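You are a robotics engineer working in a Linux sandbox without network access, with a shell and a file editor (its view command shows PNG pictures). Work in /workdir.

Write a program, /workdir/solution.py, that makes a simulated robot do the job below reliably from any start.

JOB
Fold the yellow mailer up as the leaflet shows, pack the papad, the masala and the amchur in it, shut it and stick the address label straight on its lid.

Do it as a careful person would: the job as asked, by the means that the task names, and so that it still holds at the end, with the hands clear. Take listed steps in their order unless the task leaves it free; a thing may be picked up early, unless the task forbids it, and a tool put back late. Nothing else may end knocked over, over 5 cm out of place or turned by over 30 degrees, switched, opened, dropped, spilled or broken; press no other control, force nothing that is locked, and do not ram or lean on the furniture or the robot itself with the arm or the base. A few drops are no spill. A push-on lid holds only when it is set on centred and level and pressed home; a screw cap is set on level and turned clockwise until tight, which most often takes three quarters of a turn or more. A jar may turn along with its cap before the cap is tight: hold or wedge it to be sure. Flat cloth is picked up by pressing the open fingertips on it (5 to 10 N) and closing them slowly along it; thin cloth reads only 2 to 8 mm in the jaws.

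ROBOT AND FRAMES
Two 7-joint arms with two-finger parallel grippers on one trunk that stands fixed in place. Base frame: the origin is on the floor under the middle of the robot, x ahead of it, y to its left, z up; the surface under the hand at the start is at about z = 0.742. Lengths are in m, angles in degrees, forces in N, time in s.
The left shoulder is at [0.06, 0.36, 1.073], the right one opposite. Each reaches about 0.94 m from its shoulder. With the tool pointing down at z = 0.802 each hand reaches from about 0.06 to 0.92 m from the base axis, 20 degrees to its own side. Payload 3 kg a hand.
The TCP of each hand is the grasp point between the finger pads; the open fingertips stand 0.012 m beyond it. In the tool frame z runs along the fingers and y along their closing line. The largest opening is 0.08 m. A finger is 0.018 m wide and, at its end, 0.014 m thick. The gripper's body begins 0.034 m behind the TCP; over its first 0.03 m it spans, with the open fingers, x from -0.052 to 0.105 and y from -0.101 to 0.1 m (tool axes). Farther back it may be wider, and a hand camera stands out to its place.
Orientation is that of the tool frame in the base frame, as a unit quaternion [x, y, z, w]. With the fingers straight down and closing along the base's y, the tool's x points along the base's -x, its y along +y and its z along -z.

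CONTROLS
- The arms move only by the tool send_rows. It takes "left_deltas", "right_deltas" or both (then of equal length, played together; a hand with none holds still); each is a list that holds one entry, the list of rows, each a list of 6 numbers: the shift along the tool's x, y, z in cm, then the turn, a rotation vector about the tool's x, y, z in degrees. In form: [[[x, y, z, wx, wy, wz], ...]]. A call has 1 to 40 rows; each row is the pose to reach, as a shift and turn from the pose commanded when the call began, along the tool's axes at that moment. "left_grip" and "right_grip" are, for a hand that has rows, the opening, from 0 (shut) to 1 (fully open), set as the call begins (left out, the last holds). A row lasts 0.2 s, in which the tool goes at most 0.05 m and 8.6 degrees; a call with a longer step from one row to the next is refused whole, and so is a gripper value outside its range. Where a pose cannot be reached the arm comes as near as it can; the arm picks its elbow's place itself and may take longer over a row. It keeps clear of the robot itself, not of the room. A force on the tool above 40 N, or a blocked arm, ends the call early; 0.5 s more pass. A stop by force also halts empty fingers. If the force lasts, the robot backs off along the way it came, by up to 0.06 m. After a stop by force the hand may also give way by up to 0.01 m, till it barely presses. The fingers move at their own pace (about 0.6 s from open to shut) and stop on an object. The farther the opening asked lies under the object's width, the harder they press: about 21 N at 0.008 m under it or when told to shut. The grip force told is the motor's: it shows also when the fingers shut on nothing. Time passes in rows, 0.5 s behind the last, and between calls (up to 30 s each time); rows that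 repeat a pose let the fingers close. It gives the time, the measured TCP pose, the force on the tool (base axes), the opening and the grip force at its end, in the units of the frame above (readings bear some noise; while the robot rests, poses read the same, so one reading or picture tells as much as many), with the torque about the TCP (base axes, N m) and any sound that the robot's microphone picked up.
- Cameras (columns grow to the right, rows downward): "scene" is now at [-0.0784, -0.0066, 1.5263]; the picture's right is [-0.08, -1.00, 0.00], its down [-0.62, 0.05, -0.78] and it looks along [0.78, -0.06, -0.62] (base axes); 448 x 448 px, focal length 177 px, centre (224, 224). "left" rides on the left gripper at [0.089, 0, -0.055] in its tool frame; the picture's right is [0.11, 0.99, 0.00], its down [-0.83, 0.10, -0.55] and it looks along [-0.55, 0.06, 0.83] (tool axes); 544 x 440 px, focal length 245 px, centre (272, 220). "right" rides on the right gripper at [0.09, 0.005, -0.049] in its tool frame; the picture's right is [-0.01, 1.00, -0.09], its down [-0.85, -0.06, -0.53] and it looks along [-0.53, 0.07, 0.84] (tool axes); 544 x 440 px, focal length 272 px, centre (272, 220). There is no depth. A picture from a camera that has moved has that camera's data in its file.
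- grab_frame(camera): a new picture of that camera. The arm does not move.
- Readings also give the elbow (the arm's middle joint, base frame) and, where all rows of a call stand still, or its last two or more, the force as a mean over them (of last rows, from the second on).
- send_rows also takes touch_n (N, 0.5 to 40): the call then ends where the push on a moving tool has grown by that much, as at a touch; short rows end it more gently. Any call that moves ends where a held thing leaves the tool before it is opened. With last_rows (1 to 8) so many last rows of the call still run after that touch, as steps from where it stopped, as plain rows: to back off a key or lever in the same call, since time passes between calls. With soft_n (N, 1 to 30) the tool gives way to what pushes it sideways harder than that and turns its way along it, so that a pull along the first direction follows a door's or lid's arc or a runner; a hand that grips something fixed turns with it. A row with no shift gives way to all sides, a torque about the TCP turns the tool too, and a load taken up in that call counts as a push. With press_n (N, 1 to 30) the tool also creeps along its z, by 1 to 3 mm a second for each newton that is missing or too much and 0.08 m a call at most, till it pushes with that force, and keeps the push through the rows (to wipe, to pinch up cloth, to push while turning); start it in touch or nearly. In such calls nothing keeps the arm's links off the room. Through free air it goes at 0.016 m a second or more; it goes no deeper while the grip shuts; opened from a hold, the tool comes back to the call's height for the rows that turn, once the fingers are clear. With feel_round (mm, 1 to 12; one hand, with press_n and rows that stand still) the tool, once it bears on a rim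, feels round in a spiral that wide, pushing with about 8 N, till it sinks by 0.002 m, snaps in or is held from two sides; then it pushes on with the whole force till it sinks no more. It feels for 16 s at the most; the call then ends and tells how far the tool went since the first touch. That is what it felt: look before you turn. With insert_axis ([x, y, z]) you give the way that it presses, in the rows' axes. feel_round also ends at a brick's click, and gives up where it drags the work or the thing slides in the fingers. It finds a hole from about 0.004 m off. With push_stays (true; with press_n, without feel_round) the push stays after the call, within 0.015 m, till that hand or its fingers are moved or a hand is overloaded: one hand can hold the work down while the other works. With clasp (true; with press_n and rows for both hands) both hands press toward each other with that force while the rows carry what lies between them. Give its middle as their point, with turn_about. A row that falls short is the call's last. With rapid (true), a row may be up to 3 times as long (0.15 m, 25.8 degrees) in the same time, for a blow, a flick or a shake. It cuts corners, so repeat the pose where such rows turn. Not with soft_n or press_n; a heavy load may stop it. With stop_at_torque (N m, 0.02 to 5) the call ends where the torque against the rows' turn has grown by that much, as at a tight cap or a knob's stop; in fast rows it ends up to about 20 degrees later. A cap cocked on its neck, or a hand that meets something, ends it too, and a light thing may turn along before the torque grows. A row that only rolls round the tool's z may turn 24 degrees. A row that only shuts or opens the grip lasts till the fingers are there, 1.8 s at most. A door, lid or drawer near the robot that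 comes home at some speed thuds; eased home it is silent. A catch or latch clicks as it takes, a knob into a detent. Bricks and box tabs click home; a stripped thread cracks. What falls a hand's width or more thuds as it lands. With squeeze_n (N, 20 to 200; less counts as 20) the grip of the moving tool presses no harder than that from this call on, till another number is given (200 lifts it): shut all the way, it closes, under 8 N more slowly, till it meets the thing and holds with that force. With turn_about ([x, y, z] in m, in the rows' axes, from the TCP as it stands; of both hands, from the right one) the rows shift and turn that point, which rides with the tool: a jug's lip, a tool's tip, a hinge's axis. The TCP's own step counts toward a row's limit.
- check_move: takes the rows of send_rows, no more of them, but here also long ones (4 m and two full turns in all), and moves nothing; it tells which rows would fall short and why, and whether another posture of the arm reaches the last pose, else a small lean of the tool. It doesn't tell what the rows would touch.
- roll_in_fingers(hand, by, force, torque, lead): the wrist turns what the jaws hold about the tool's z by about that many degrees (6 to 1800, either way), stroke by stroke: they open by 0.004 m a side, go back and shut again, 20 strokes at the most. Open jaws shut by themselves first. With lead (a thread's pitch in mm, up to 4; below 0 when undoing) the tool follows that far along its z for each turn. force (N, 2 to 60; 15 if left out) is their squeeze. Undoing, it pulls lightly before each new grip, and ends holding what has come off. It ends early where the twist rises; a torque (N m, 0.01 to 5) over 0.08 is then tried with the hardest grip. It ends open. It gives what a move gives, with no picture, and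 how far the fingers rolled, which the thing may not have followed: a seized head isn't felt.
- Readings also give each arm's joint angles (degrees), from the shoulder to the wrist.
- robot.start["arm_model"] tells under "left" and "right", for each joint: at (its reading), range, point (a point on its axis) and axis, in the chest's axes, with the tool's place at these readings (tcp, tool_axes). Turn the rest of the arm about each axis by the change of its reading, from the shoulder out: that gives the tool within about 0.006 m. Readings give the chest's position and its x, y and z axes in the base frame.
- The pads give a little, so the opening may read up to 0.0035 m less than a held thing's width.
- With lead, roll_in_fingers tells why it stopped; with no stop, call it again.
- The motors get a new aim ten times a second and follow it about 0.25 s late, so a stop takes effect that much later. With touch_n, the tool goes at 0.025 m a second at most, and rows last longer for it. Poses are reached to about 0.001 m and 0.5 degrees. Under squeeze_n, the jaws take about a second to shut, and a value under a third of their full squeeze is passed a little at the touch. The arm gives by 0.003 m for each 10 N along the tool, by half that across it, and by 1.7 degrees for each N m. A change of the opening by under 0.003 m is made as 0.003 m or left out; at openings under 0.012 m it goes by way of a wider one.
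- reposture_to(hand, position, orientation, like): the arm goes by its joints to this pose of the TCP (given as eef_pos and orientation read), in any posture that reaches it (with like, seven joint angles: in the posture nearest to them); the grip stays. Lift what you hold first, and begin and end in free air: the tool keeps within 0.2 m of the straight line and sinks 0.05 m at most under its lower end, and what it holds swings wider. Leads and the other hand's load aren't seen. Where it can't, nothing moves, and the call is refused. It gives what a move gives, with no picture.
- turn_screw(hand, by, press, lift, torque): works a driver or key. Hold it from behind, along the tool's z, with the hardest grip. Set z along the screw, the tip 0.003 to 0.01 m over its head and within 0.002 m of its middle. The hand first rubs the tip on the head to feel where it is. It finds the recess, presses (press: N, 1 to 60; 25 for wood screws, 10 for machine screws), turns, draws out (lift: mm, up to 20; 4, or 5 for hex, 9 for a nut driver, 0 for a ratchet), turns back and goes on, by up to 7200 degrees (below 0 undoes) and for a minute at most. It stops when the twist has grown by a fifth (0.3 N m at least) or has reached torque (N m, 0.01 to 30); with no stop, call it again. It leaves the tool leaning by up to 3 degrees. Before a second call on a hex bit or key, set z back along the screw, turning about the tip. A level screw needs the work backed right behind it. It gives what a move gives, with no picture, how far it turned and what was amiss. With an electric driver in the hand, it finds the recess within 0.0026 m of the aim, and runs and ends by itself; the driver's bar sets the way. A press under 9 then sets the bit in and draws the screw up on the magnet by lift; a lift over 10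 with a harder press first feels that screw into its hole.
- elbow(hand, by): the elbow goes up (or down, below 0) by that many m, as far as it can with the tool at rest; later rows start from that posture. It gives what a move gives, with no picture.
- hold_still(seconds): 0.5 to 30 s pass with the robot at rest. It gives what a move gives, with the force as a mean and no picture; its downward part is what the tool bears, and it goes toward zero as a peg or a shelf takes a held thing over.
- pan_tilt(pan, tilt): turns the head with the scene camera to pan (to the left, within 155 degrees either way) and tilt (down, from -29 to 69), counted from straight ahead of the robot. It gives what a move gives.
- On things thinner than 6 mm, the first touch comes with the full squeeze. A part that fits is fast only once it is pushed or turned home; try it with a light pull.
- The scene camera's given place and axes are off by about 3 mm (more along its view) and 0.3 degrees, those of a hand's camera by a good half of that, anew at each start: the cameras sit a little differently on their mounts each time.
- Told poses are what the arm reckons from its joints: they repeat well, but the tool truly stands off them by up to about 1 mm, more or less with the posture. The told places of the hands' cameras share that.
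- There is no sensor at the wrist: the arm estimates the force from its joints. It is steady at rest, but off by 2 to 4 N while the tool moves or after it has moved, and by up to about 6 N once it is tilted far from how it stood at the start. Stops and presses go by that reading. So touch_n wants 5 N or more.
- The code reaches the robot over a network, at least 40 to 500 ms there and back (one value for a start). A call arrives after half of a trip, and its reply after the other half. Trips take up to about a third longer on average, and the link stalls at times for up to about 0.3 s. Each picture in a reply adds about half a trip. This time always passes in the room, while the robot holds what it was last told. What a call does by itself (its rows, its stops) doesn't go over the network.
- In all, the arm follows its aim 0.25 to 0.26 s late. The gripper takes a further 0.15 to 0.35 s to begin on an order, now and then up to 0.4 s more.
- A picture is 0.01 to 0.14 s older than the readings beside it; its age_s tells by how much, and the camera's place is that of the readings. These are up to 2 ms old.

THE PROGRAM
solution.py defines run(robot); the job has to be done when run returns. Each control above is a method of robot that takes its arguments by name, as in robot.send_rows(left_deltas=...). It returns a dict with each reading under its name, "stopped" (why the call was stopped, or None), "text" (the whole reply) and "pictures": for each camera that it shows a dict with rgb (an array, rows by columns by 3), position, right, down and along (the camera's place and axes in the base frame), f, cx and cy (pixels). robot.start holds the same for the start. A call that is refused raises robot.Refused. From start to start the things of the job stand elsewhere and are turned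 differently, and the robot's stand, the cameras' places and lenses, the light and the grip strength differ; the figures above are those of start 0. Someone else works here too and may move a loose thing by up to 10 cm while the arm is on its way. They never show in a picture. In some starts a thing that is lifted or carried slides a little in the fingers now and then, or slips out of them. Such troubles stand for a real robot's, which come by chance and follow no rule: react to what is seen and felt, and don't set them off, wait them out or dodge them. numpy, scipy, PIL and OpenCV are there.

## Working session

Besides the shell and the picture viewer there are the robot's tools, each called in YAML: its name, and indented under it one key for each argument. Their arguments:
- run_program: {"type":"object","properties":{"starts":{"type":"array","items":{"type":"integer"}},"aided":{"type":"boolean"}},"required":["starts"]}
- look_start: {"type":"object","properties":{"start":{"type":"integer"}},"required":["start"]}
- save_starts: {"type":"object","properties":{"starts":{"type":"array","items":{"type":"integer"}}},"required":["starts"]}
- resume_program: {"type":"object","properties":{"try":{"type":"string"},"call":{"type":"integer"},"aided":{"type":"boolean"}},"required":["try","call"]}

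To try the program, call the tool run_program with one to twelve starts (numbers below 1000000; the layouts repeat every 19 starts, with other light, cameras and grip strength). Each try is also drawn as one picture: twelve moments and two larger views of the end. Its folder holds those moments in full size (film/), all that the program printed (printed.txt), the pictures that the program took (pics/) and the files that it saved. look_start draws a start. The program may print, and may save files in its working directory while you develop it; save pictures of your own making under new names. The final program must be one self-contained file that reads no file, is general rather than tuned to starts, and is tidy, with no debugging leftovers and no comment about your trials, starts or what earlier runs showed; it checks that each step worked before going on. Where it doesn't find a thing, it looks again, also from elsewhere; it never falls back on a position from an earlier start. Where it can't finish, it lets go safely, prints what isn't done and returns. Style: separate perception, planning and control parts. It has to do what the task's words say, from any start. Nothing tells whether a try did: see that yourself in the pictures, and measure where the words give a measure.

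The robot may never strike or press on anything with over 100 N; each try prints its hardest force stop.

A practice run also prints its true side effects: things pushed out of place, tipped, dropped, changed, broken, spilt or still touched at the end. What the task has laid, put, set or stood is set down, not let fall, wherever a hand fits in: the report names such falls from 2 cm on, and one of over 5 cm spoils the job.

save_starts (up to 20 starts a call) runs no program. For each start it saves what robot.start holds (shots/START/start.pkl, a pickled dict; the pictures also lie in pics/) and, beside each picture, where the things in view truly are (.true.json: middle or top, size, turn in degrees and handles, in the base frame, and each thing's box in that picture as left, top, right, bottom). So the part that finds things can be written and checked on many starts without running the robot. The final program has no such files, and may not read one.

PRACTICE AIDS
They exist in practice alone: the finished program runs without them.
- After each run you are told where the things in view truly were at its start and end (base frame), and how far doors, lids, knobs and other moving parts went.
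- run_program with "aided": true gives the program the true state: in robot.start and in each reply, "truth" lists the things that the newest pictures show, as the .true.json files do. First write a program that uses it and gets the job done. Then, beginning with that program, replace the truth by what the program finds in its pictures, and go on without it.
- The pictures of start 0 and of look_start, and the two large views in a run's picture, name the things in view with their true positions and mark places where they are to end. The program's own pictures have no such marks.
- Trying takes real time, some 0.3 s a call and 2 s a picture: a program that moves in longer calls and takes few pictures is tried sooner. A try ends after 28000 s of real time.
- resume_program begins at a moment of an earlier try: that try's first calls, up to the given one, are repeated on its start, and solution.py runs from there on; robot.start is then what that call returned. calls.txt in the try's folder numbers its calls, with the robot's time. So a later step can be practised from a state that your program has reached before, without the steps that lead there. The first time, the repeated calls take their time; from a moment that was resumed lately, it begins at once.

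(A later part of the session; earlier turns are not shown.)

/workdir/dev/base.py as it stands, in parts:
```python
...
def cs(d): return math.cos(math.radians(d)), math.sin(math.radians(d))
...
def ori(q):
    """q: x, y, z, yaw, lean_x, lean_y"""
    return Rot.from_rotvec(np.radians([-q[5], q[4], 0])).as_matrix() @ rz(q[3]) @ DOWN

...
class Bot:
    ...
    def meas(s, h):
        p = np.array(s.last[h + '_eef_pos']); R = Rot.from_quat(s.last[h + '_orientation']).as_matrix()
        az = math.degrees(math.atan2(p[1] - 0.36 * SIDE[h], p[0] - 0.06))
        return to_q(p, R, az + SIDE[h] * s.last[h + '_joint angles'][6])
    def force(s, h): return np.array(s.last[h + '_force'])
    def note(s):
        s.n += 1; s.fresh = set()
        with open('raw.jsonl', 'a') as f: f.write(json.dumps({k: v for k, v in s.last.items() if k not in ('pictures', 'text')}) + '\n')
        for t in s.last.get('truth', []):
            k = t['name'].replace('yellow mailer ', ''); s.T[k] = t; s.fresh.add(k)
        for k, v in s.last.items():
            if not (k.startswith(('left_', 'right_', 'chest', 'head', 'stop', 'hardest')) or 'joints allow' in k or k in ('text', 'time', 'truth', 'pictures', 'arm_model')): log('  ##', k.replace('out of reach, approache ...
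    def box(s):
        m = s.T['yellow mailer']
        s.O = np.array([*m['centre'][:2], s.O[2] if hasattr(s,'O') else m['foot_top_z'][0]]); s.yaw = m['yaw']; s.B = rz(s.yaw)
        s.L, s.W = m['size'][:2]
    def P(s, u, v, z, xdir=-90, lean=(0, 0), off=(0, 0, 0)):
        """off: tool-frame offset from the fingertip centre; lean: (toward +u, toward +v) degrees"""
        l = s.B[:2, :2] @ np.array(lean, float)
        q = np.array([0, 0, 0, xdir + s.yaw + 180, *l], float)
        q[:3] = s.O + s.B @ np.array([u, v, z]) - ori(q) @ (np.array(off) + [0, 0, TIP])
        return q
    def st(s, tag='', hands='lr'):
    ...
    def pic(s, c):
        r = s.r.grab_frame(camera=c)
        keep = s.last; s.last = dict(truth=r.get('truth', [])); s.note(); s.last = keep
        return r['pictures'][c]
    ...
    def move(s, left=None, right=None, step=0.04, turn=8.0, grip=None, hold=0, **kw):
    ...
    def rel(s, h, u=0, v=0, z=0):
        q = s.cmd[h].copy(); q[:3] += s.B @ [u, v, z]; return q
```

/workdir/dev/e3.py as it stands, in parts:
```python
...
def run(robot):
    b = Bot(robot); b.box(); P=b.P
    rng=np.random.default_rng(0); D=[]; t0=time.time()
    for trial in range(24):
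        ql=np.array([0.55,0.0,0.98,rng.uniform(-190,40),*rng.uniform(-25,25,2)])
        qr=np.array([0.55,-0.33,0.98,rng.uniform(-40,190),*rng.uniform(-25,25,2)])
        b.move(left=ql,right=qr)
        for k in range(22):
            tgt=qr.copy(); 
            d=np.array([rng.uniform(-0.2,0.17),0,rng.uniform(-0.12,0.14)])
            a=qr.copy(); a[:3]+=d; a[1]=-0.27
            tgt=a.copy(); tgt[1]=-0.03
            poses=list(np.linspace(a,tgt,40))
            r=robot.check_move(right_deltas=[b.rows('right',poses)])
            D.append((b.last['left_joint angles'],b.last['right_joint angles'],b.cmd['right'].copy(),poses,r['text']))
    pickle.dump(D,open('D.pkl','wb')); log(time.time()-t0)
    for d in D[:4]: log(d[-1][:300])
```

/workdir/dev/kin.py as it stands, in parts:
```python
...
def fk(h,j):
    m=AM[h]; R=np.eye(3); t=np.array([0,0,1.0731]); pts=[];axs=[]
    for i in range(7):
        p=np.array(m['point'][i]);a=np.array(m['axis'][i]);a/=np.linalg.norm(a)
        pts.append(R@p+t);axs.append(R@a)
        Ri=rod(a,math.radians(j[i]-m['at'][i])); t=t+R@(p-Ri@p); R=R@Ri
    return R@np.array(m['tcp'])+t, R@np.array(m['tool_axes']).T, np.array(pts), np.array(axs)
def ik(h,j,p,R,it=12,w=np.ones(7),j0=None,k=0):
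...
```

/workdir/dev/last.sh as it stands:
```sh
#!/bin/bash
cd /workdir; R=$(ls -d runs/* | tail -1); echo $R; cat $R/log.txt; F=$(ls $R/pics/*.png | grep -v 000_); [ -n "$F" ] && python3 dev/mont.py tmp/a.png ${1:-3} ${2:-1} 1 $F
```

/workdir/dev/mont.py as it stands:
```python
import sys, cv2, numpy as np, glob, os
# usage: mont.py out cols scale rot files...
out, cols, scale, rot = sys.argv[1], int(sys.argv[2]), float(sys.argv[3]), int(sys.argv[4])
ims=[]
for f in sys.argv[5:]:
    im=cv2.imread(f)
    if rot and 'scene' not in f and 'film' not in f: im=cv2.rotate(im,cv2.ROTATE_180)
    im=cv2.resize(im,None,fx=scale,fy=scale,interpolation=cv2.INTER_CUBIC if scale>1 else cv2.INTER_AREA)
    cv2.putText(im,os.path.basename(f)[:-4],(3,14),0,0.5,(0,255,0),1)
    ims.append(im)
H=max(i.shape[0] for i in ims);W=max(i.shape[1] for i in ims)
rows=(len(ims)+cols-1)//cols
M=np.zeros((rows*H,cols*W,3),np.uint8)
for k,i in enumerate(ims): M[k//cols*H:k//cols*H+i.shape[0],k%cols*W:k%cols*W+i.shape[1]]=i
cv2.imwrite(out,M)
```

```bash
cd /workdir/dev && cat >> kin.py <<'EOF'

def grid(lo,hi,s=0.01):
    g=np.stack(np.meshgrid(*[np.linspace(a,b,max(1,int(math.ceil((b-a)/s))+1)) for a,b in zip(lo,hi)],indexing='ij'),-1).reshape(-1,3)
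    on=(np.isclose(g,lo)|np.isclose(g,hi)).any(1); return g[on]
def seg(a,b,n=8): return np.linspace(a,b,n)
HANDP={'body':(grid([-0.012,-0.090,-0.10],[0.012,0.090,-0.044]),0.010),
 'belly':(grid([-0.012,-0.075,-0.085],[0.012,0.075,-0.075]),0.02),
 'box':(grid([-0.052,-0.017,-0.082],[-0.03,0.017,-0.044]),0.0),
 'cam':(np.array([[0.094,0,-0.063]]),0.02),
 'brk':(seg([0.03,0,-0.09],[0.09,0,-0.065]),0.007),
 'l7':(seg([0,0,-0.13],[0,0,-0.2]),0.045),
 'pilot':(seg([0,0,-0.135],[-0.05,-0.05,-0.128]),0.025)}
def fingers(w):
    o=[]
    for s in (1,-1):
        f=np.vstack([grid([-0.009,0,-0.005],[0.009,0.014,0.0127],0.005),grid([-0.01,0.012,-0.034],[0.01,0.026,-0.02],0.005),grid([-0.0095,0.012,-0.013],[0.0095,0.02,-0.012],0.005)])
        f[:,1]=(f[:,1]+w/2)*s; o.append(f)
    return np.vstack(o)
def parts(h,j,w=None):
    p,R,pts,axs=fk(h,j)
    o={k:(v@R.T+p,r) for k,(v,r) in HANDP.items()}
    top=p-R[:,2]*0.207
    o['l6']=(np.vstack([seg(top-R[:,2]*0.01,pts[5])]),0.05)
    f=axs[4]*np.sign(axs[4]@(pts[5]-pts[3]))
    o['l5']=(seg(pts[5]-f*0.36,pts[5]-f*0.22),0.055)
    for nm,sg in (('l5a',SG[h]),):
        o[nm]=(np.vstack([seg(pts[5]+sg*axs[5]*0.075-f*0.0,pts[5]+sg*axs[5]*0.06-f*0.2)]),0.035)
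        o[nm+'h']=(seg(pts[5],pts[5]+sg*axs[5]*0.075),0.052)
    if w is not None: o['fing']=(fingers(w)@R.T+p,0)
    return o
SG={'left':1,'right':1}
from scipy.spatial.distance import cdist
def pairs(A,B): return {(a,b):cdist(A[a][0],B[b][0]).min()-A[a][1]-B[b][1] for a in A for b in B}
EOF
cat > fitc.py <<'EOF'
from kin import *
import kin, re, collections, os
if not os.path.exists('/workdir/tmp/bd.pkl'):
    D=pickle.load(open('../runs/014_start3/D.pkl','rb')); B=[]
    for jl,jr,q0,poses,txt in D:
        m=re.search(r'\(row (\d+): the arm would meet the other arm; short by ([\d.]+)',txt)
        if not m or int(m[1])<2: continue
        q=poses[int(m[1])-1].copy(); q[1]-=min(0.006,float(m[2]))-0.001
        j=jr
        for x in list(np.linspace(q0,poses[0],5))+list(np.linspace(poses[0],q,4)): j,e=ik('right',j,x[:3],ori(x))
        B.append((jl,j))
    pickle.dump(B,open('/workdir/tmp/bd.pkl','wb'))
B=pickle.load(open('/workdir/tmp/bd.pkl','rb'))
for sl in (1,-1):
  for sr in (1,-1):
    kin.SG.update(left=sl,right=sr)
    C=collections.defaultdict(list)
    for jl,jr in B:
        d=pairs(parts('left',jl),parts('right',jr)); k=min(d,key=d.get); C[k].append(d[k]*1000)
    al=np.concatenate(list(C.values())); print(sl,sr,len(al),np.percentile(al,[5,25,50,75,95]).round())
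    if (sl,sr) in ((1,1),):
        for k,v in sorted(C.items(),key=lambda x:-len(x[1]))[:16]: print('  ',k,len(v),np.percentile(v,[0,25,50,75,100]).round())
EOF
python3 fitc.py
```

```text
1 1 405 [-45. -29. -13.   2.  40.]
   ('l6', 'l5ah') 49 [-57. -40. -30. -20.   6.]
   ('pilot', 'body') 32 [-32. -20. -12.  12.  52.]
   ('l7', 'body') 25 [-33.  -2.  -1.   2.  40.]
   ('body', 'body') 25 [-19. -11.  -5.  13.  54.]
   ('body', 'pilot') 21 [-31. -25. -17. -11.  22.]
   ('l6', 'body') 20 [-7. -0.  8. 28. 60.]
   ('l7', 'l5ah') 15 [-54. -41. -38. -29.  -1.]
   ('body', 'belly') 14 [-29. -27. -25. -19.  -2.]
   ('belly', 'body') 14 [-28. -26. -17.   9.  42.]
   ('body', 'l5ah') 12 [-44. -35. -31. -24.  -6.]
   ('body', 'l7') 12 [-42. -13.  -3.  -1.  15.]
   ('belly', 'l5ah') 11 [-69. -41. -28. -18. -10.]
   ('pilot', 'l6') 10 [-34. -25. -13.  -6.  53.]
   ('belly', 'belly') 9 [-39. -37. -35. -31. -29.]
   ('pilot', 'belly') 9 [-43. -30. -22.  11.  33.]
   ('pilot', 'l5ah') 9 [-67. -43. -40. -32.  -4.]
1 -1 405 [-33. -18.  -2.  13.  42.]
-1 1 405 [-45. -29. -15.  -1.  11.]
-1 -1 405 [-33. -19.  -4.   5.  25.]
```

```bash
cd /workdir/dev && cat > fitc2.py <<'EOF'
from kin import *
import kin, collections, itertools
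B=pickle.load(open('/workdir/tmp/bd.pkl','rb'))
def P2(h,j):
    kin.SG[h]=-1; o=parts(h,j,0.08); kin.SG[h]=1; o2=parts(h,j); o['l5b']=o2['l5a'];o['l5bh']=o2['l5ah']
    p,R,_,_=fk(h,j); del o['pilot']
    for n,(x,y) in dict(pmm=(-1,-1),pmp=(-1,1),ppm=(1,-1),ppp=(1,1)).items(): o[n]=(seg([0,0,-0.135],[0.05*x,0.05*y,-0.128])@R.T+p,0.025)
    return o
Ds=[pairs(P2('left',a),P2('right',b)) for a,b in B]
names=list(P2('left',B[0][0])); M=np.array([[[d[a,b] for b in names] for a in names] for d in Ds])*1000
n=len(names); x=np.zeros(2*n)
def cost(x):
    d=(M+x[:n,None]+x[None,n:]).reshape(len(M),-1).min(1); return np.minimum(np.abs(d),25).mean()
for it in range(8):
    for i in range(2*n):
        c=[(cost(np.where(np.arange(2*n)==i,v,x)),abs(v),v) for v in list(range(-30,41,2))+[200]]; x[i]=min(c)[2]
print(cost(x)); d=(M+x[:n,None]+x[None,n:]).reshape(len(M),-1); k=d.argmin(1)
for i,a in enumerate(names): print(a,x[i],(k//n==i).sum(),x[n+i],(k%n==i).sum())
print(np.percentile(d.min(1),[2,10,25,50,75,90,98]).round())
EOF
python3 fitc2.py
```

```text
6.673337451454997
body 12.0 106 0.0 132
belly 24.0 0 14.0 0
box 14.0 10 -4.0 8
cam 18.0 3 -2.0 7
brk 10.0 0 -6.0 1
l7 6.0 52 -8.0 73
l6 2.0 110 -6.0 77
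l5 0.0 0 0.0 0
l5a 0.0 2 0.0 0
l5ah -2.0 108 -22.0 21
fing 8.0 10 -4.0 8
l5b 0.0 0 14.0 62
l5bh -26.0 1 32.0 0
pmm 200.0 0 30.0 13
pmp 40.0 3 200.0 0
ppm 200.0 0 26.0 0
ppp 200.0 0 34.0 3
[-29. -11.  -6.  -0.   4.  10.  17.]
```

```bash
cd /workdir/dev && python3 - <<'EOF'
s=open('kin.py').read()
s=s.replace("SG={'left':1,'right':1}","SG={'left':-1,'right':-1}")
s=s.replace("'pilot':(seg([0,0,-0.135],[-0.05,-0.05,-0.128]),0.025)","'pilot':(seg([0,0,-0.135],[-0.035,-0.035,-0.128]),0.022)")
s=s.replace("[0.012,0.075,-0.075]),0.02)","[0.012,0.075,-0.075]),0.014)")
s=s.replace("    if w is not None: o['fing']","    o['l5m']=(seg(pts[5]-f*0.22,pts[5]),0.052)\n    if w is not None: o['fing']")
open('kin.py','w').write(s)
from kin import *
import json
for run,i in (('013_start3',4),('013_start3',5),('011_start3',7),('008_start0',18),('012_start3',6),('012_start3',11)):
    l=[json.loads(l) for l in open(f'../runs/{run}/raw.jsonl')][i]
    d=pairs(parts('left',l['left_joint angles'],.08),parts('right',l['right_joint angles'],.08))
    print(run,i,[(k,round(d[k]*1000)) for k in sorted(d,key=d.get)[:4]], l['right_joint angles'])
EOF
```

```text
013_start3 4 [(('l5ah', 'l6'), -3), (('l5ah', 'l7'), 5), (('l5a', 'l6'), 14), (('cam', 'belly'), 15)] [32.2, 30.2, 13.4, 135.3, -20.1, 16.9, -27.5]
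013_start3 5 [(('l5ah', 'l6'), -5), (('l5ah', 'l7'), 3), (('l5a', 'l6'), 12), (('cam', 'belly'), 15)] [32.0, 30.0, 13.5, 135.2, -20.0, 17.2, -27.7]
011_start3 7 [(('l5ah', 'l6'), -2), (('l5ah', 'l7'), 2), (('body', 'body'), 10), (('belly', 'body'), 13)] [11.0, 29.7, 27.2, 132.6, -33.6, 24.4, -24.7]
008_start0 18 [(('body', 'fing'), -5), (('pilot', 'body'), 0), (('l6', 'body'), 3), (('l7', 'body'), 4)] [1.5, 10.2, -3.0, 144.0, 1.6, 25.9, 7.3]
012_start3 6 [(('l5ah', 'l6'), 22), (('l5ah', 'l7'), 30), (('l5a', 'l6'), 39), (('cam', 'belly'), 40)] [33.1, 29.7, 11.3, 136.2, -22.1, 15.7, -26.6]
012_start3 11 [(('l5ah', 'pilot'), 26), (('l5ah', 'body'), 31), (('l5ah', 'l7'), 37), (('cam', 'box'), 38)] [51.6, 26.0, -9.3, 136.5, -42.5, 9.0, -5.8]
```

```bash
cd /workdir && cat > dev/e2.py <<'EOF'
def run(robot):
    b = Bot(robot); b.box(); P=b.P
    H=0.054
    hv=-b.W/2
    off=(0,0.054,0)
    b.move(right=P(0.025,0.0,0.1,-90,(0,10)), left=P(-0.035,hv-H-0.01,0.1,-180,(0,0),off), grip={'left':1,'right':1})
    b.move(right=P(0.025,0.0,0.007,-90,(0,10)), left=P(-0.035,hv-H-0.005,0.003,-180,(0,1),off))
    b.move(right=b.rel('right',z=-0.012),left=b.rel('left',z=-0.0027),step=0.001); b.st('press')
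    def arc(a,r,d=0.0015,below=0.001,lean=-1):
        c,s=cs(a); return P(-0.035,hv-r*c-d*s,0.0015+r*s-d*c*(a>10)-below,-180,(0,-lean),off)
    b.move(left=[arc(0,H-0.004)]*5+[arc(a,H-0.004) for a in np.arange(0,26,2.5)],press_n=10,insert_axis=[0,1,0]); b.st('lift25')
    prev=25
    b.cmd['left'][:3]=b.meas('left')[:3]-b.force('left')*0.0003
    for A in (45,60,75):
        b.move(left=[arc(a,H-0.006,lean=max(0,a-45)/2) for a in np.arange(prev+5,A+1,5)]); b.st(f'lift{A}'); prev=A
    b.move(left=b.rel('left',v=-0.04,z=0.0),step=0.004); b.st('back')
    b.move(left=b.rel('left',z=0.05),right=b.rel('right',z=0.1)); b.st('')
    b.cmd['left'][:3]=b.meas('left')[:3]
    b.move(right=P(0.3,0,0.2)); b.box()
    if b.T['front wall']['now']<20: return
    def pin(a,r=H-0.018,u=-0.03):
        c,s=cs(a); return P(u,hv-r*c,0.0015+r*s,-180,(0,a-90))
    a0=max(60,b.T['front wall']['now'])
    b.move(left=pin(a0,0.1),grip={'left':0.7})
    b.move(left=pin(a0),step=0.01); b.st('in','l')
    for i,A in enumerate((90,105,105,120,130)):
        b.move(left=b.cmd['left'],grip={'left':0},hold=3)
        b.move(left=[pin(a) for a in np.linspace(a0,A,10)]); b.st(f'fold{A}','l')
        if i==2:
            b.last=robot.hold_still(seconds=15); b.note(); b.st('wait','l')
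        b.move(left=[pin(a) for a in np.linspace(A,A-15,4)]);
        b.move(left=b.cmd['left'],grip={'left':0.7},hold=3); b.st('rel','l')
        b.box()
        a0=max(60,b.T['front wall']['now'])
        b.move(left=pin(a0),step=0.01)
    b.last=robot.hold_still(seconds=20); b.note(); b.st('wait')
    b.pic('left')
EOF
cat dev/base.py dev/e2.py > solution.py
```

```text
(no output)
```

run_program:
  starts: [3]
  aided: true

```text
start 3: the program ran to its end; ended at 19 s after 10 calls; force stops 0; side effects: none; picture: runs/015_start3/film.png
truly, at the start (base frame, m): yellow mailer middle [0.543, 0.049, 0.739], turned -89.0 degrees; papad middle [0.458, 0.416, 0.747], turned 4.0 degrees; yellow mailer inside top [0.547, 0.049, 0.74], turned -89.0 degrees; masala middle [0.639, 0.458, 0.747], turned 0.0 degrees; amchur middle [0.612, 0.359, 0.747], turned 178.0 degrees; address label middle [0.703, -0.347, 0.813], turned -51.0 degrees; yellow mailer right inner wall middle [0.546, -0.129, 0.739], turned to -0.0 degrees (shut 90.0, open 0.0); yellow mailer right wall top middle [0.546, -0.098, 0.739], turned to -0.0 degrees (shut 90.0, open 0.0); yellow mailer right outer wall middle [0.545, -0.067, 0.739], turned to -0.0 degrees (shut 90.0, open 0.0); yellow mailer right back ear middle [0.624, -0.058, 0.739], turned to 0.0 degrees (shut 90.0, open 0.0); yellow mailer right front ear middle [0.466, -0.06, 0.739], turned to -0.0 degrees (shut 90.0, open 0.0); yellow mailer right lid wing middle [0.705, -0.046, 0.739], turned to 0.0 degrees (shut 90.0, open 0.0); yellow mailer back wall middle [0.624, 0.05, 0.739], turned to -0.0 degrees (shut 90.0, open 0.0); yellow mailer front wall middle [0.463, 0.048, 0.739], turned to 0.0 degrees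 (shut 90.0, open 0.0); yellow mailer lid middle [0.703, 0.052, 0.739], turned to -0.0 degrees (shut 90.0, open 0.0); label feeder middle [0.738, -0.319, 0.775], turned -51.0 degrees
truly, at the end (base frame, m): yellow mailer middle [0.544, 0.049, 0.739], turned -89.0 degrees; papad middle [0.458, 0.416, 0.747], turned 4.0 degrees; yellow mailer inside top [0.548, 0.049, 0.741], turned -89.0 degrees; masala middle [0.639, 0.458, 0.747], turned 0.0 degrees; amchur middle [0.612, 0.359, 0.747], turned 178.0 degrees; address label middle [0.703, -0.347, 0.813], turned -51.0 degrees; yellow mailer front wall middle [0.463, 0.048, 0.739], turned to 0.0 degrees (shut 90.0, open 0.0); yellow mailer left front ear middle [0.463, 0.156, 0.739], turned to 0.0 degrees (shut 90.0, open 0.0); yellow mailer right front ear middle [0.466, -0.06, 0.739], turned to 0.0 degrees (shut 90.0, open 0.0); yellow mailer left outer wall middle [0.542, 0.166, 0.739], turned to 0.0 degrees (shut 90.0, open 0.0); yellow mailer left wall top middle [0.541, 0.197, 0.739], turned to -0.0 degrees (shut 90.0, open 0.0); yellow mailer right inner wall middle [0.547, -0.129, 0.739], turned to -0.0 degrees (shut 90.0, open 0.0); yellow mailer left inner wall middle [0.541, 0.227, 0.739], turned to -0.0 degrees (shut 90.0, open 0.0); yellow mailer right outer wall middle [0.546, -0.067, 0.739], turned to 0.0 degrees (shut 90.0, open 0.0); yellow mailer right wall top middle [0.546, -0.098, 0.739], turned to -0.0 degrees (shut 90.0, open 0.0); label feeder middle [0.738, -0.319, 0.775], turned -51.0 degrees
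truly, parts that move: yellow mailer right inner wall turns from 90 (shut) to 0 (open) degrees: -0 at the start, -0 to -0 on the way, -0 at the end; yellow mailer right wall top turns from 90 (shut) to 0 (open) degrees: -0 at the start, -0 to -0 on the way, -0 at the end; yellow mailer right outer wall turns from 90 (shut) to 0 (open) degrees: -0 at the start, -0 to -0 on the way, 0 at the end; yellow mailer right back ear turns from 90 (shut) to 0 (open) degrees: 0 at the start, 0 to 0 on the way, 0 at the end; yellow mailer right front ear turns from 90 (shut) to 0 (open) degrees: -0 at the start, -0 to -0 on the way, 0 at the end; yellow mailer right lid wing turns from 90 (shut) to 0 (open) degrees: 0 at the start, 0 to 0 on the way, 0 at the end; yellow mailer back wall turns from 90 (shut) to 0 (open) degrees: -0 at the start, -0 to -0 on the way, 0 at the end; yellow mailer front wall turns from 90 (shut) to 0 (open) degrees: 0 at the start, 0 to 0 on the way, 0 at the end
```

```bash
cd /workdir; dev/last.sh 4 0.8
```

```text
runs/015_start3
  ## left hand  row 3 (row 3: the arm would meet the other arm; short by 0.007 m and 0.0 degrees)
[3] press l:-35.4,-166.8,7.6 F-0.3,-1.0,0.3 w80 r:24.4,0.3,4.2 F2.6,-4.4,22.6 w80 M0,1,2 y0 t0 |
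  ## left hand  row 1 (row 1: the arm would meet the robot's body; short by 0.009 m and 0.0 degrees)
[4] lift25 l:-35.3,-164.1,6.3 F-0.7,-0.6,0.9 w80 r:24.4,0.3,4.2 F2.6,-4.1,22.6 w80 M0,1,2 y0 t0 |
  ## left hand  row 1 (row 1: the arm would meet the other arm; short by 0.021 m and 1.0 degrees)
[5] lift45 l:-35.3,-163.5,7.7 F-0.2,-1.2,0.1 w80 r:24.4,0.3,4.2 F2.8,-4.2,22.8 w80 M0,1,2 y0 t0 |
  ## left hand  row 1 (row 1: the arm would meet the other arm; short by 0.035 m and 4.0 degrees)
[6] lift60 l:-35.3,-163.6,7.6 F-0.2,-1.2,0.0 w80 r:24.4,0.3,4.2 F2.6,-4.3,22.8 w80 M0,1,2 y0 t0 |
  ## left hand  row 2 (row 2: the arm would meet the other arm; short by 0.013 m and 3.0 degrees)
[7] lift75 l:-34.8,-138.6,25.3 F0.8,-0.5,0.4 w80 r:24.4,0.3,4.2 F1.6,-3.8,22.0 w80 M0,1,2 y0 t0 |
[8] back l:-34.6,-178.3,25.2 F1.4,-0.6,0.4 w80 r:24.4,0.4,4.2 F2.7,-4.0,22.5 w80 M0,1,2 y0 t0 |
[9]  l:-35.8,-178.2,75.3 F-0.4,0.7,1.1 w80 r:25.4,0.1,95.3 F1.6,-0.8,0.5 w80 M0,1,2 y0 t0 |
```

```bash
cd /workdir; ls; ls dev runs tmp; cat dev/base.py; cat dev/kin.py; cat dev/e2.py; cat dev/last.sh
```

```text
dev
pics
runs
shots
solution.py
start0
tmp
dev:
base.py
e1.py
e2.py
e3.py
fitc.py
fitc2.py
kin.py
last.sh
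mont.py

runs:
002_start1
003_start0
004_start0
005_start0
006_start0
007_start0
008_start0
009_start0
010_start3
011_start3
012_start3
013_start3
014_start3
015_start3

tmp:
a.png
b.png
bd.pkl
ov0.png
ov1.png
import math, json, time
import numpy as np
import cv2
from scipy.spatial.transform import Rotation as Rot

def unit(v):
    v = np.asarray(v, float)
    return v / np.linalg.norm(v)
def rz(d): return Rot.from_rotvec([0, 0, math.radians(d)]).as_matrix()
def cs(d): return math.cos(math.radians(d)), math.sin(math.radians(d))
DOWN = np.diag([-1., 1., -1.])
TIP = 0.0127
HANDS = ('left', 'right')
SIDE = {'left': 1, 'right': -1}

def ori(q):
    """q: x, y, z, yaw, lean_x, lean_y"""
    return Rot.from_rotvec(np.radians([-q[5], q[4], 0])).as_matrix() @ rz(q[3]) @ DOWN

def to_q(p, R, near):
    up = -R[:, 2]
    h = math.hypot(up[0], up[1]); a = math.degrees(math.atan2(h, up[2]))
    l = up[:2] / max(h, 1e-9) * a
    M = Rot.from_rotvec(np.radians([-l[1], l[0], 0])).as_matrix().T @ R @ DOWN
    y = math.degrees(math.atan2(M[1, 0], M[0, 0]))
    return np.array([*p, y + 360 * round((near - y) / 360), *l])

def log(*a):
    with open('log.txt', 'a') as f: print(*a, file=f)

class Bot:
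    def __init__(s, robot):
        s.r = robot; s.last = robot.start
        if 'left_eef_pos' not in s.last: s.last = robot.hold_still(seconds=0.5)
        s.cmd = {h: s.meas(h) for h in HANDS}
        s.T = {}; s.n = -1; s.note()
    def meas(s, h):
        p = np.array(s.last[h + '_eef_pos']); R = Rot.from_quat(s.last[h + '_orientation']).as_matrix()
        az = math.degrees(math.atan2(p[1] - 0.36 * SIDE[h], p[0] - 0.06))
        return to_q(p, R, az + SIDE[h] * s.last[h + '_joint angles'][6])
    def force(s, h): return np.array(s.last[h + '_force'])
    def note(s):
        s.n += 1; s.fresh = set()
        with open('raw.jsonl', 'a') as f: f.write(json.dumps({k: v for k, v in s.last.items() if k not in ('pictures', 'text')}) + '\n')
        for t in s.last.get('truth', []):
            k = t['name'].replace('yellow mailer ', ''); s.T[k] = t; s.fresh.add(k)
        for k, v in s.last.items():
            if not (k.startswith(('left_', 'right_', 'chest', 'head', 'stop', 'hardest')) or 'joints allow' in k or k in ('text', 'time', 'truth', 'pictures', 'arm_model')): log('  ##', k.replace('out of reach, approached as far as the arm can',''), v)
    def box(s):
        m = s.T['yellow mailer']
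        s.O = np.array([*m['centre'][:2], s.O[2] if hasattr(s,'O') else m['foot_top_z'][0]]); s.yaw = m['yaw']; s.B = rz(s.yaw)
        s.L, s.W = m['size'][:2]
    def P(s, u, v, z, xdir=-90, lean=(0, 0), off=(0, 0, 0)):
        """off: tool-frame offset from the fingertip centre; lean: (toward +u, toward +v) degrees"""
        l = s.B[:2, :2] @ np.array(lean, float)
        q = np.array([0, 0, 0, xdir + s.yaw + 180, *l], float)
        q[:3] = s.O + s.B @ np.array([u, v, z]) - ori(q) @ (np.array(off) + [0, 0, TIP])
        return q
    def st(s, tag='', hands='lr'):
        o = f'[{s.n}] {tag}'
        for h in HANDS:
            if h[0] in hands:
                q = s.meas(h)
                o += f' {h[0]}:' + ','.join(f'{x*1000:.1f}' for x in s.B.T @ (q[:3] + ori(q)[:, 2] * TIP - s.O)) + ' F' + ','.join(f'{x:.1f}' for x in s.B.T @ s.force(h)) + f" w{s.last[h+'_gripper_width']*1000:.0f}"
        m = s.T['yellow mailer']
        o += ' M' + ('' if 'yellow mailer' in s.fresh else '~') + ','.join(f'{x*1000:.0f}' for x in s.B.T @ (np.array(m['centre']) - s.O)) + f" y{m['yaw']-s.yaw:.0f} t{m.get('tilt')} |"
        for k, t in sorted(s.T.items()):
            if 'now' in t and abs(t['now']) > 1.5 and k in s.fresh:
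                o += ' ' + ''.join(w[0] for w in k.split()) + f"={t['now']:.0f}"
        log(o)
    def pic(s, c):
        r = s.r.grab_frame(camera=c)
        keep = s.last; s.last = dict(truth=r.get('truth', [])); s.note(); s.last = keep
        return r['pictures'][c]
    def rows(s, h, poses):
        q0 = s.cmd[h]; R0 = ori(q0)
        return [[*map(float, R0.T @ (q[:3] - q0[:3]) * 100), *map(float, np.degrees(Rot.from_matrix(R0.T @ ori(q)).as_rotvec()))] for q in poses]
    def move(s, left=None, right=None, step=0.04, turn=8.0, grip=None, hold=0, **kw):
        ways = {h: np.atleast_2d(w) for h, w in (('left', left), ('right', right)) if w is not None}
        n = max(len(w) for w in ways.values())
        dense = {h: [] for h in ways}
        prev = {h: s.cmd[h] for h in ways}
        for i in range(n):
            tgt = {h: w[min(i, len(w) - 1)] for h, w in ways.items()}
            k = 1
            for h in ways:
                d = tgt[h] - prev[h]
                k = max(k, math.ceil(np.linalg.norm(d[:3]) / step - 1e-6), math.ceil((abs(d[3]) + np.linalg.norm(d[4:])) / turn - 1e-6))
            for h in ways: dense[h] += [prev[h] + (tgt[h] - prev[h]) * j / k for j in range(1, k + 1)]
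            prev = tgt
        for h in ways: dense[h] += [dense[h][-1]] * hold
        N = len(next(iter(dense.values())))
        i = 0
        while i < N:
            j = min(N, i + 40)
            for h in ways:
                for m in range(i, j):
                    if np.abs(dense[h][m] - s.cmd[h])[3:].sum() > 150: j = m; break
            a = dict(kw)
            for h in ways:
                a[h + '_deltas'] = [s.rows(h, dense[h][i:j])]
                if grip and h in grip: a[h + '_grip'] = float(grip[h])
            s.last = s.r.send_rows(**a)
            for h in ways: s.cmd[h] = dense[h][j - 1]
            s.note()
            if s.last['stopped']:
                log('STOP', s.last['stopped'][8:150])
                for h in ways: s.cmd[h] = s.meas(h)
                break
            short = [h for h in ways if any(k.startswith(h + ' hand out of reach') for k in s.last)]
            for h in short: s.cmd[h] = s.meas(h)
            if short: break
            i = j
        return s.last
    def rel(s, h, u=0, v=0, z=0):
        q = s.cmd[h].copy(); q[:3] += s.B @ [u, v, z]; return q
import pickle, numpy as np, math
from scipy.spatial.transform import Rotation as Rot
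from base import ori, to_q, rz, TIP
AM = pickle.load(open('/workdir/shots/0/start.pkl','rb'))['arm_model']
def rod(a,t):
    K=np.array([[0,-a[2],a[1]],[a[2],0,-a[0]],[-a[1],a[0],0]]); return np.eye(3)+math.sin(t)*K+(1-math.cos(t))*K@K
def fk(h,j):
    m=AM[h]; R=np.eye(3); t=np.array([0,0,1.0731]); pts=[];axs=[]
    for i in range(7):
        p=np.array(m['point'][i]);a=np.array(m['axis'][i]);a/=np.linalg.norm(a)
        pts.append(R@p+t);axs.append(R@a)
        Ri=rod(a,math.radians(j[i]-m['at'][i])); t=t+R@(p-Ri@p); R=R@Ri
    return R@np.array(m['tcp'])+t, R@np.array(m['tool_axes']).T, np.array(pts), np.array(axs)
def ik(h,j,p,R,it=12,w=np.ones(7),j0=None,k=0):
    j=np.array(j,float); rg=np.array(AM[h]['range'])
    for _ in range(it):
        P,Q,pts,axs=fk(h,j)
        e=np.r_[p-P,Rot.from_matrix(R@Q.T).as_rotvec()]
        if np.abs(e).max()<2e-4: break
        J=np.vstack([np.cross(axs,P-pts).T,axs.T])*w
        Ji=J.T@np.linalg.inv(J@J.T+1e-4*np.eye(6))
        d=w*(Ji@e)
        if k: d+=(np.eye(7)-Ji@J)@np.radians(j0-j)*k
        j=np.clip(j+np.degrees(d)*min(1,0.3/np.abs(d).max()),rg[:,0],rg[:,1])
    return j, np.abs(e).max()

def grid(lo,hi,s=0.01):
    g=np.stack(np.meshgrid(*[np.linspace(a,b,max(1,int(math.ceil((b-a)/s))+1)) for a,b in zip(lo,hi)],indexing='ij'),-1).reshape(-1,3)
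    on=(np.isclose(g,lo)|np.isclose(g,hi)).any(1); return g[on]
def seg(a,b,n=8): return np.linspace(a,b,n)
HANDP={'body':(grid([-0.012,-0.090,-0.10],[0.012,0.090,-0.044]),0.010),
 'belly':(grid([-0.012,-0.075,-0.085],[0.012,0.075,-0.075]),0.014),
 'box':(grid([-0.052,-0.017,-0.082],[-0.03,0.017,-0.044]),0.0),
 'cam':(np.array([[0.094,0,-0.063]]),0.02),
 'brk':(seg([0.03,0,-0.09],[0.09,0,-0.065]),0.007),
 'l7':(seg([0,0,-0.13],[0,0,-0.2]),0.045),
 'pilot':(seg([0,0,-0.135],[-0.035,-0.035,-0.128]),0.022)}
def fingers(w):
    o=[]
    for s in (1,-1):
        f=np.vstack([grid([-0.009,0,-0.005],[0.009,0.014,0.0127],0.005),grid([-0.01,0.012,-0.034],[0.01,0.026,-0.02],0.005),grid([-0.0095,0.012,-0.013],[0.0095,0.02,-0.012],0.005)])
        f[:,1]=(f[:,1]+w/2)*s; o.append(f)
    return np.vstack(o)
def parts(h,j,w=None):
    p,R,pts,axs=fk(h,j)
    o={k:(v@R.T+p,r) for k,(v,r) in HANDP.items()}
    top=p-R[:,2]*0.207
    o['l6']=(np.vstack([seg(top-R[:,2]*0.01,pts[5])]),0.05)
    f=axs[4]*np.sign(axs[4]@(pts[5]-pts[3]))
    o['l5']=(seg(pts[5]-f*0.36,pts[5]-f*0.22),0.055)
    for nm,sg in (('l5a',SG[h]),):
        o[nm]=(np.vstack([seg(pts[5]+sg*axs[5]*0.075-f*0.0,pts[5]+sg*axs[5]*0.06-f*0.2)]),0.035)
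        o[nm+'h']=(seg(pts[5],pts[5]+sg*axs[5]*0.075),0.052)
    o['l5m']=(seg(pts[5]-f*0.22,pts[5]),0.052)
    if w is not None: o['fing']=(fingers(w)@R.T+p,0)
    return o
SG={'left':-1,'right':-1}
from scipy.spatial.distance import cdist
def pairs(A,B): return {(a,b):cdist(A[a][0],B[b][0]).min()-A[a][1]-B[b][1] for a in A for b in B}
def run(robot):
    b = Bot(robot); b.box(); P=b.P
    H=0.054
    hv=-b.W/2
    off=(0,0.054,0)
    b.move(right=P(0.025,0.0,0.1,-90,(0,10)), left=P(-0.035,hv-H-0.01,0.1,-180,(0,0),off), grip={'left':1,'right':1})
    b.move(right=P(0.025,0.0,0.007,-90,(0,10)), left=P(-0.035,hv-H-0.005,0.003,-180,(0,1),off))
    b.move(right=b.rel('right',z=-0.012),left=b.rel('left',z=-0.0027),step=0.001); b.st('press')
    def arc(a,r,d=0.0015,below=0.001,lean=-1):
        c,s=cs(a); return P(-0.035,hv-r*c-d*s,0.0015+r*s-d*c*(a>10)-below,-180,(0,-lean),off)
    b.move(left=[arc(0,H-0.004)]*5+[arc(a,H-0.004) for a in np.arange(0,26,2.5)],press_n=10,insert_axis=[0,1,0]); b.st('lift25')
    prev=25
    b.cmd['left'][:3]=b.meas('left')[:3]-b.force('left')*0.0003
    for A in (45,60,75):
        b.move(left=[arc(a,H-0.006,lean=max(0,a-45)/2) for a in np.arange(prev+5,A+1,5)]); b.st(f'lift{A}'); prev=A
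    b.move(left=b.rel('left',v=-0.04,z=0.0),step=0.004); b.st('back')
    b.move(left=b.rel('left',z=0.05),right=b.rel('right',z=0.1)); b.st('')
    b.cmd['left'][:3]=b.meas('left')[:3]
    b.move(right=P(0.3,0,0.2)); b.box()
    if b.T['front wall']['now']<20: return
    def pin(a,r=H-0.018,u=-0.03):
        c,s=cs(a); return P(u,hv-r*c,0.0015+r*s,-180,(0,a-90))
    a0=max(60,b.T['front wall']['now'])
    b.move(left=pin(a0,0.1),grip={'left':0.7})
    b.move(left=pin(a0),step=0.01); b.st('in','l')
    for i,A in enumerate((90,105,105,120,130)):
        b.move(left=b.cmd['left'],grip={'left':0},hold=3)
        b.move(left=[pin(a) for a in np.linspace(a0,A,10)]); b.st(f'fold{A}','l')
        if i==2:
            b.last=robot.hold_still(seconds=15); b.note(); b.st('wait','l')
        b.move(left=[pin(a) for a in np.linspace(A,A-15,4)]);
        b.move(left=b.cmd['left'],grip={'left':0.7},hold=3); b.st('rel','l')
        b.box()
        a0=max(60,b.T['front wall']['now'])
        b.move(left=pin(a0),step=0.01)
    b.last=robot.hold_still(seconds=20); b.note(); b.st('wait')
    b.pic('left')
#!/bin/bash
cd /workdir; R=$(ls -d runs/* | tail -1); echo $R; cat $R/log.txt; F=$(ls $R/pics/*.png | grep -v 000_); [ -n "$F" ] && python3 dev/mont.py tmp/a.png ${1:-3} ${2:-1} 1 $F
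```

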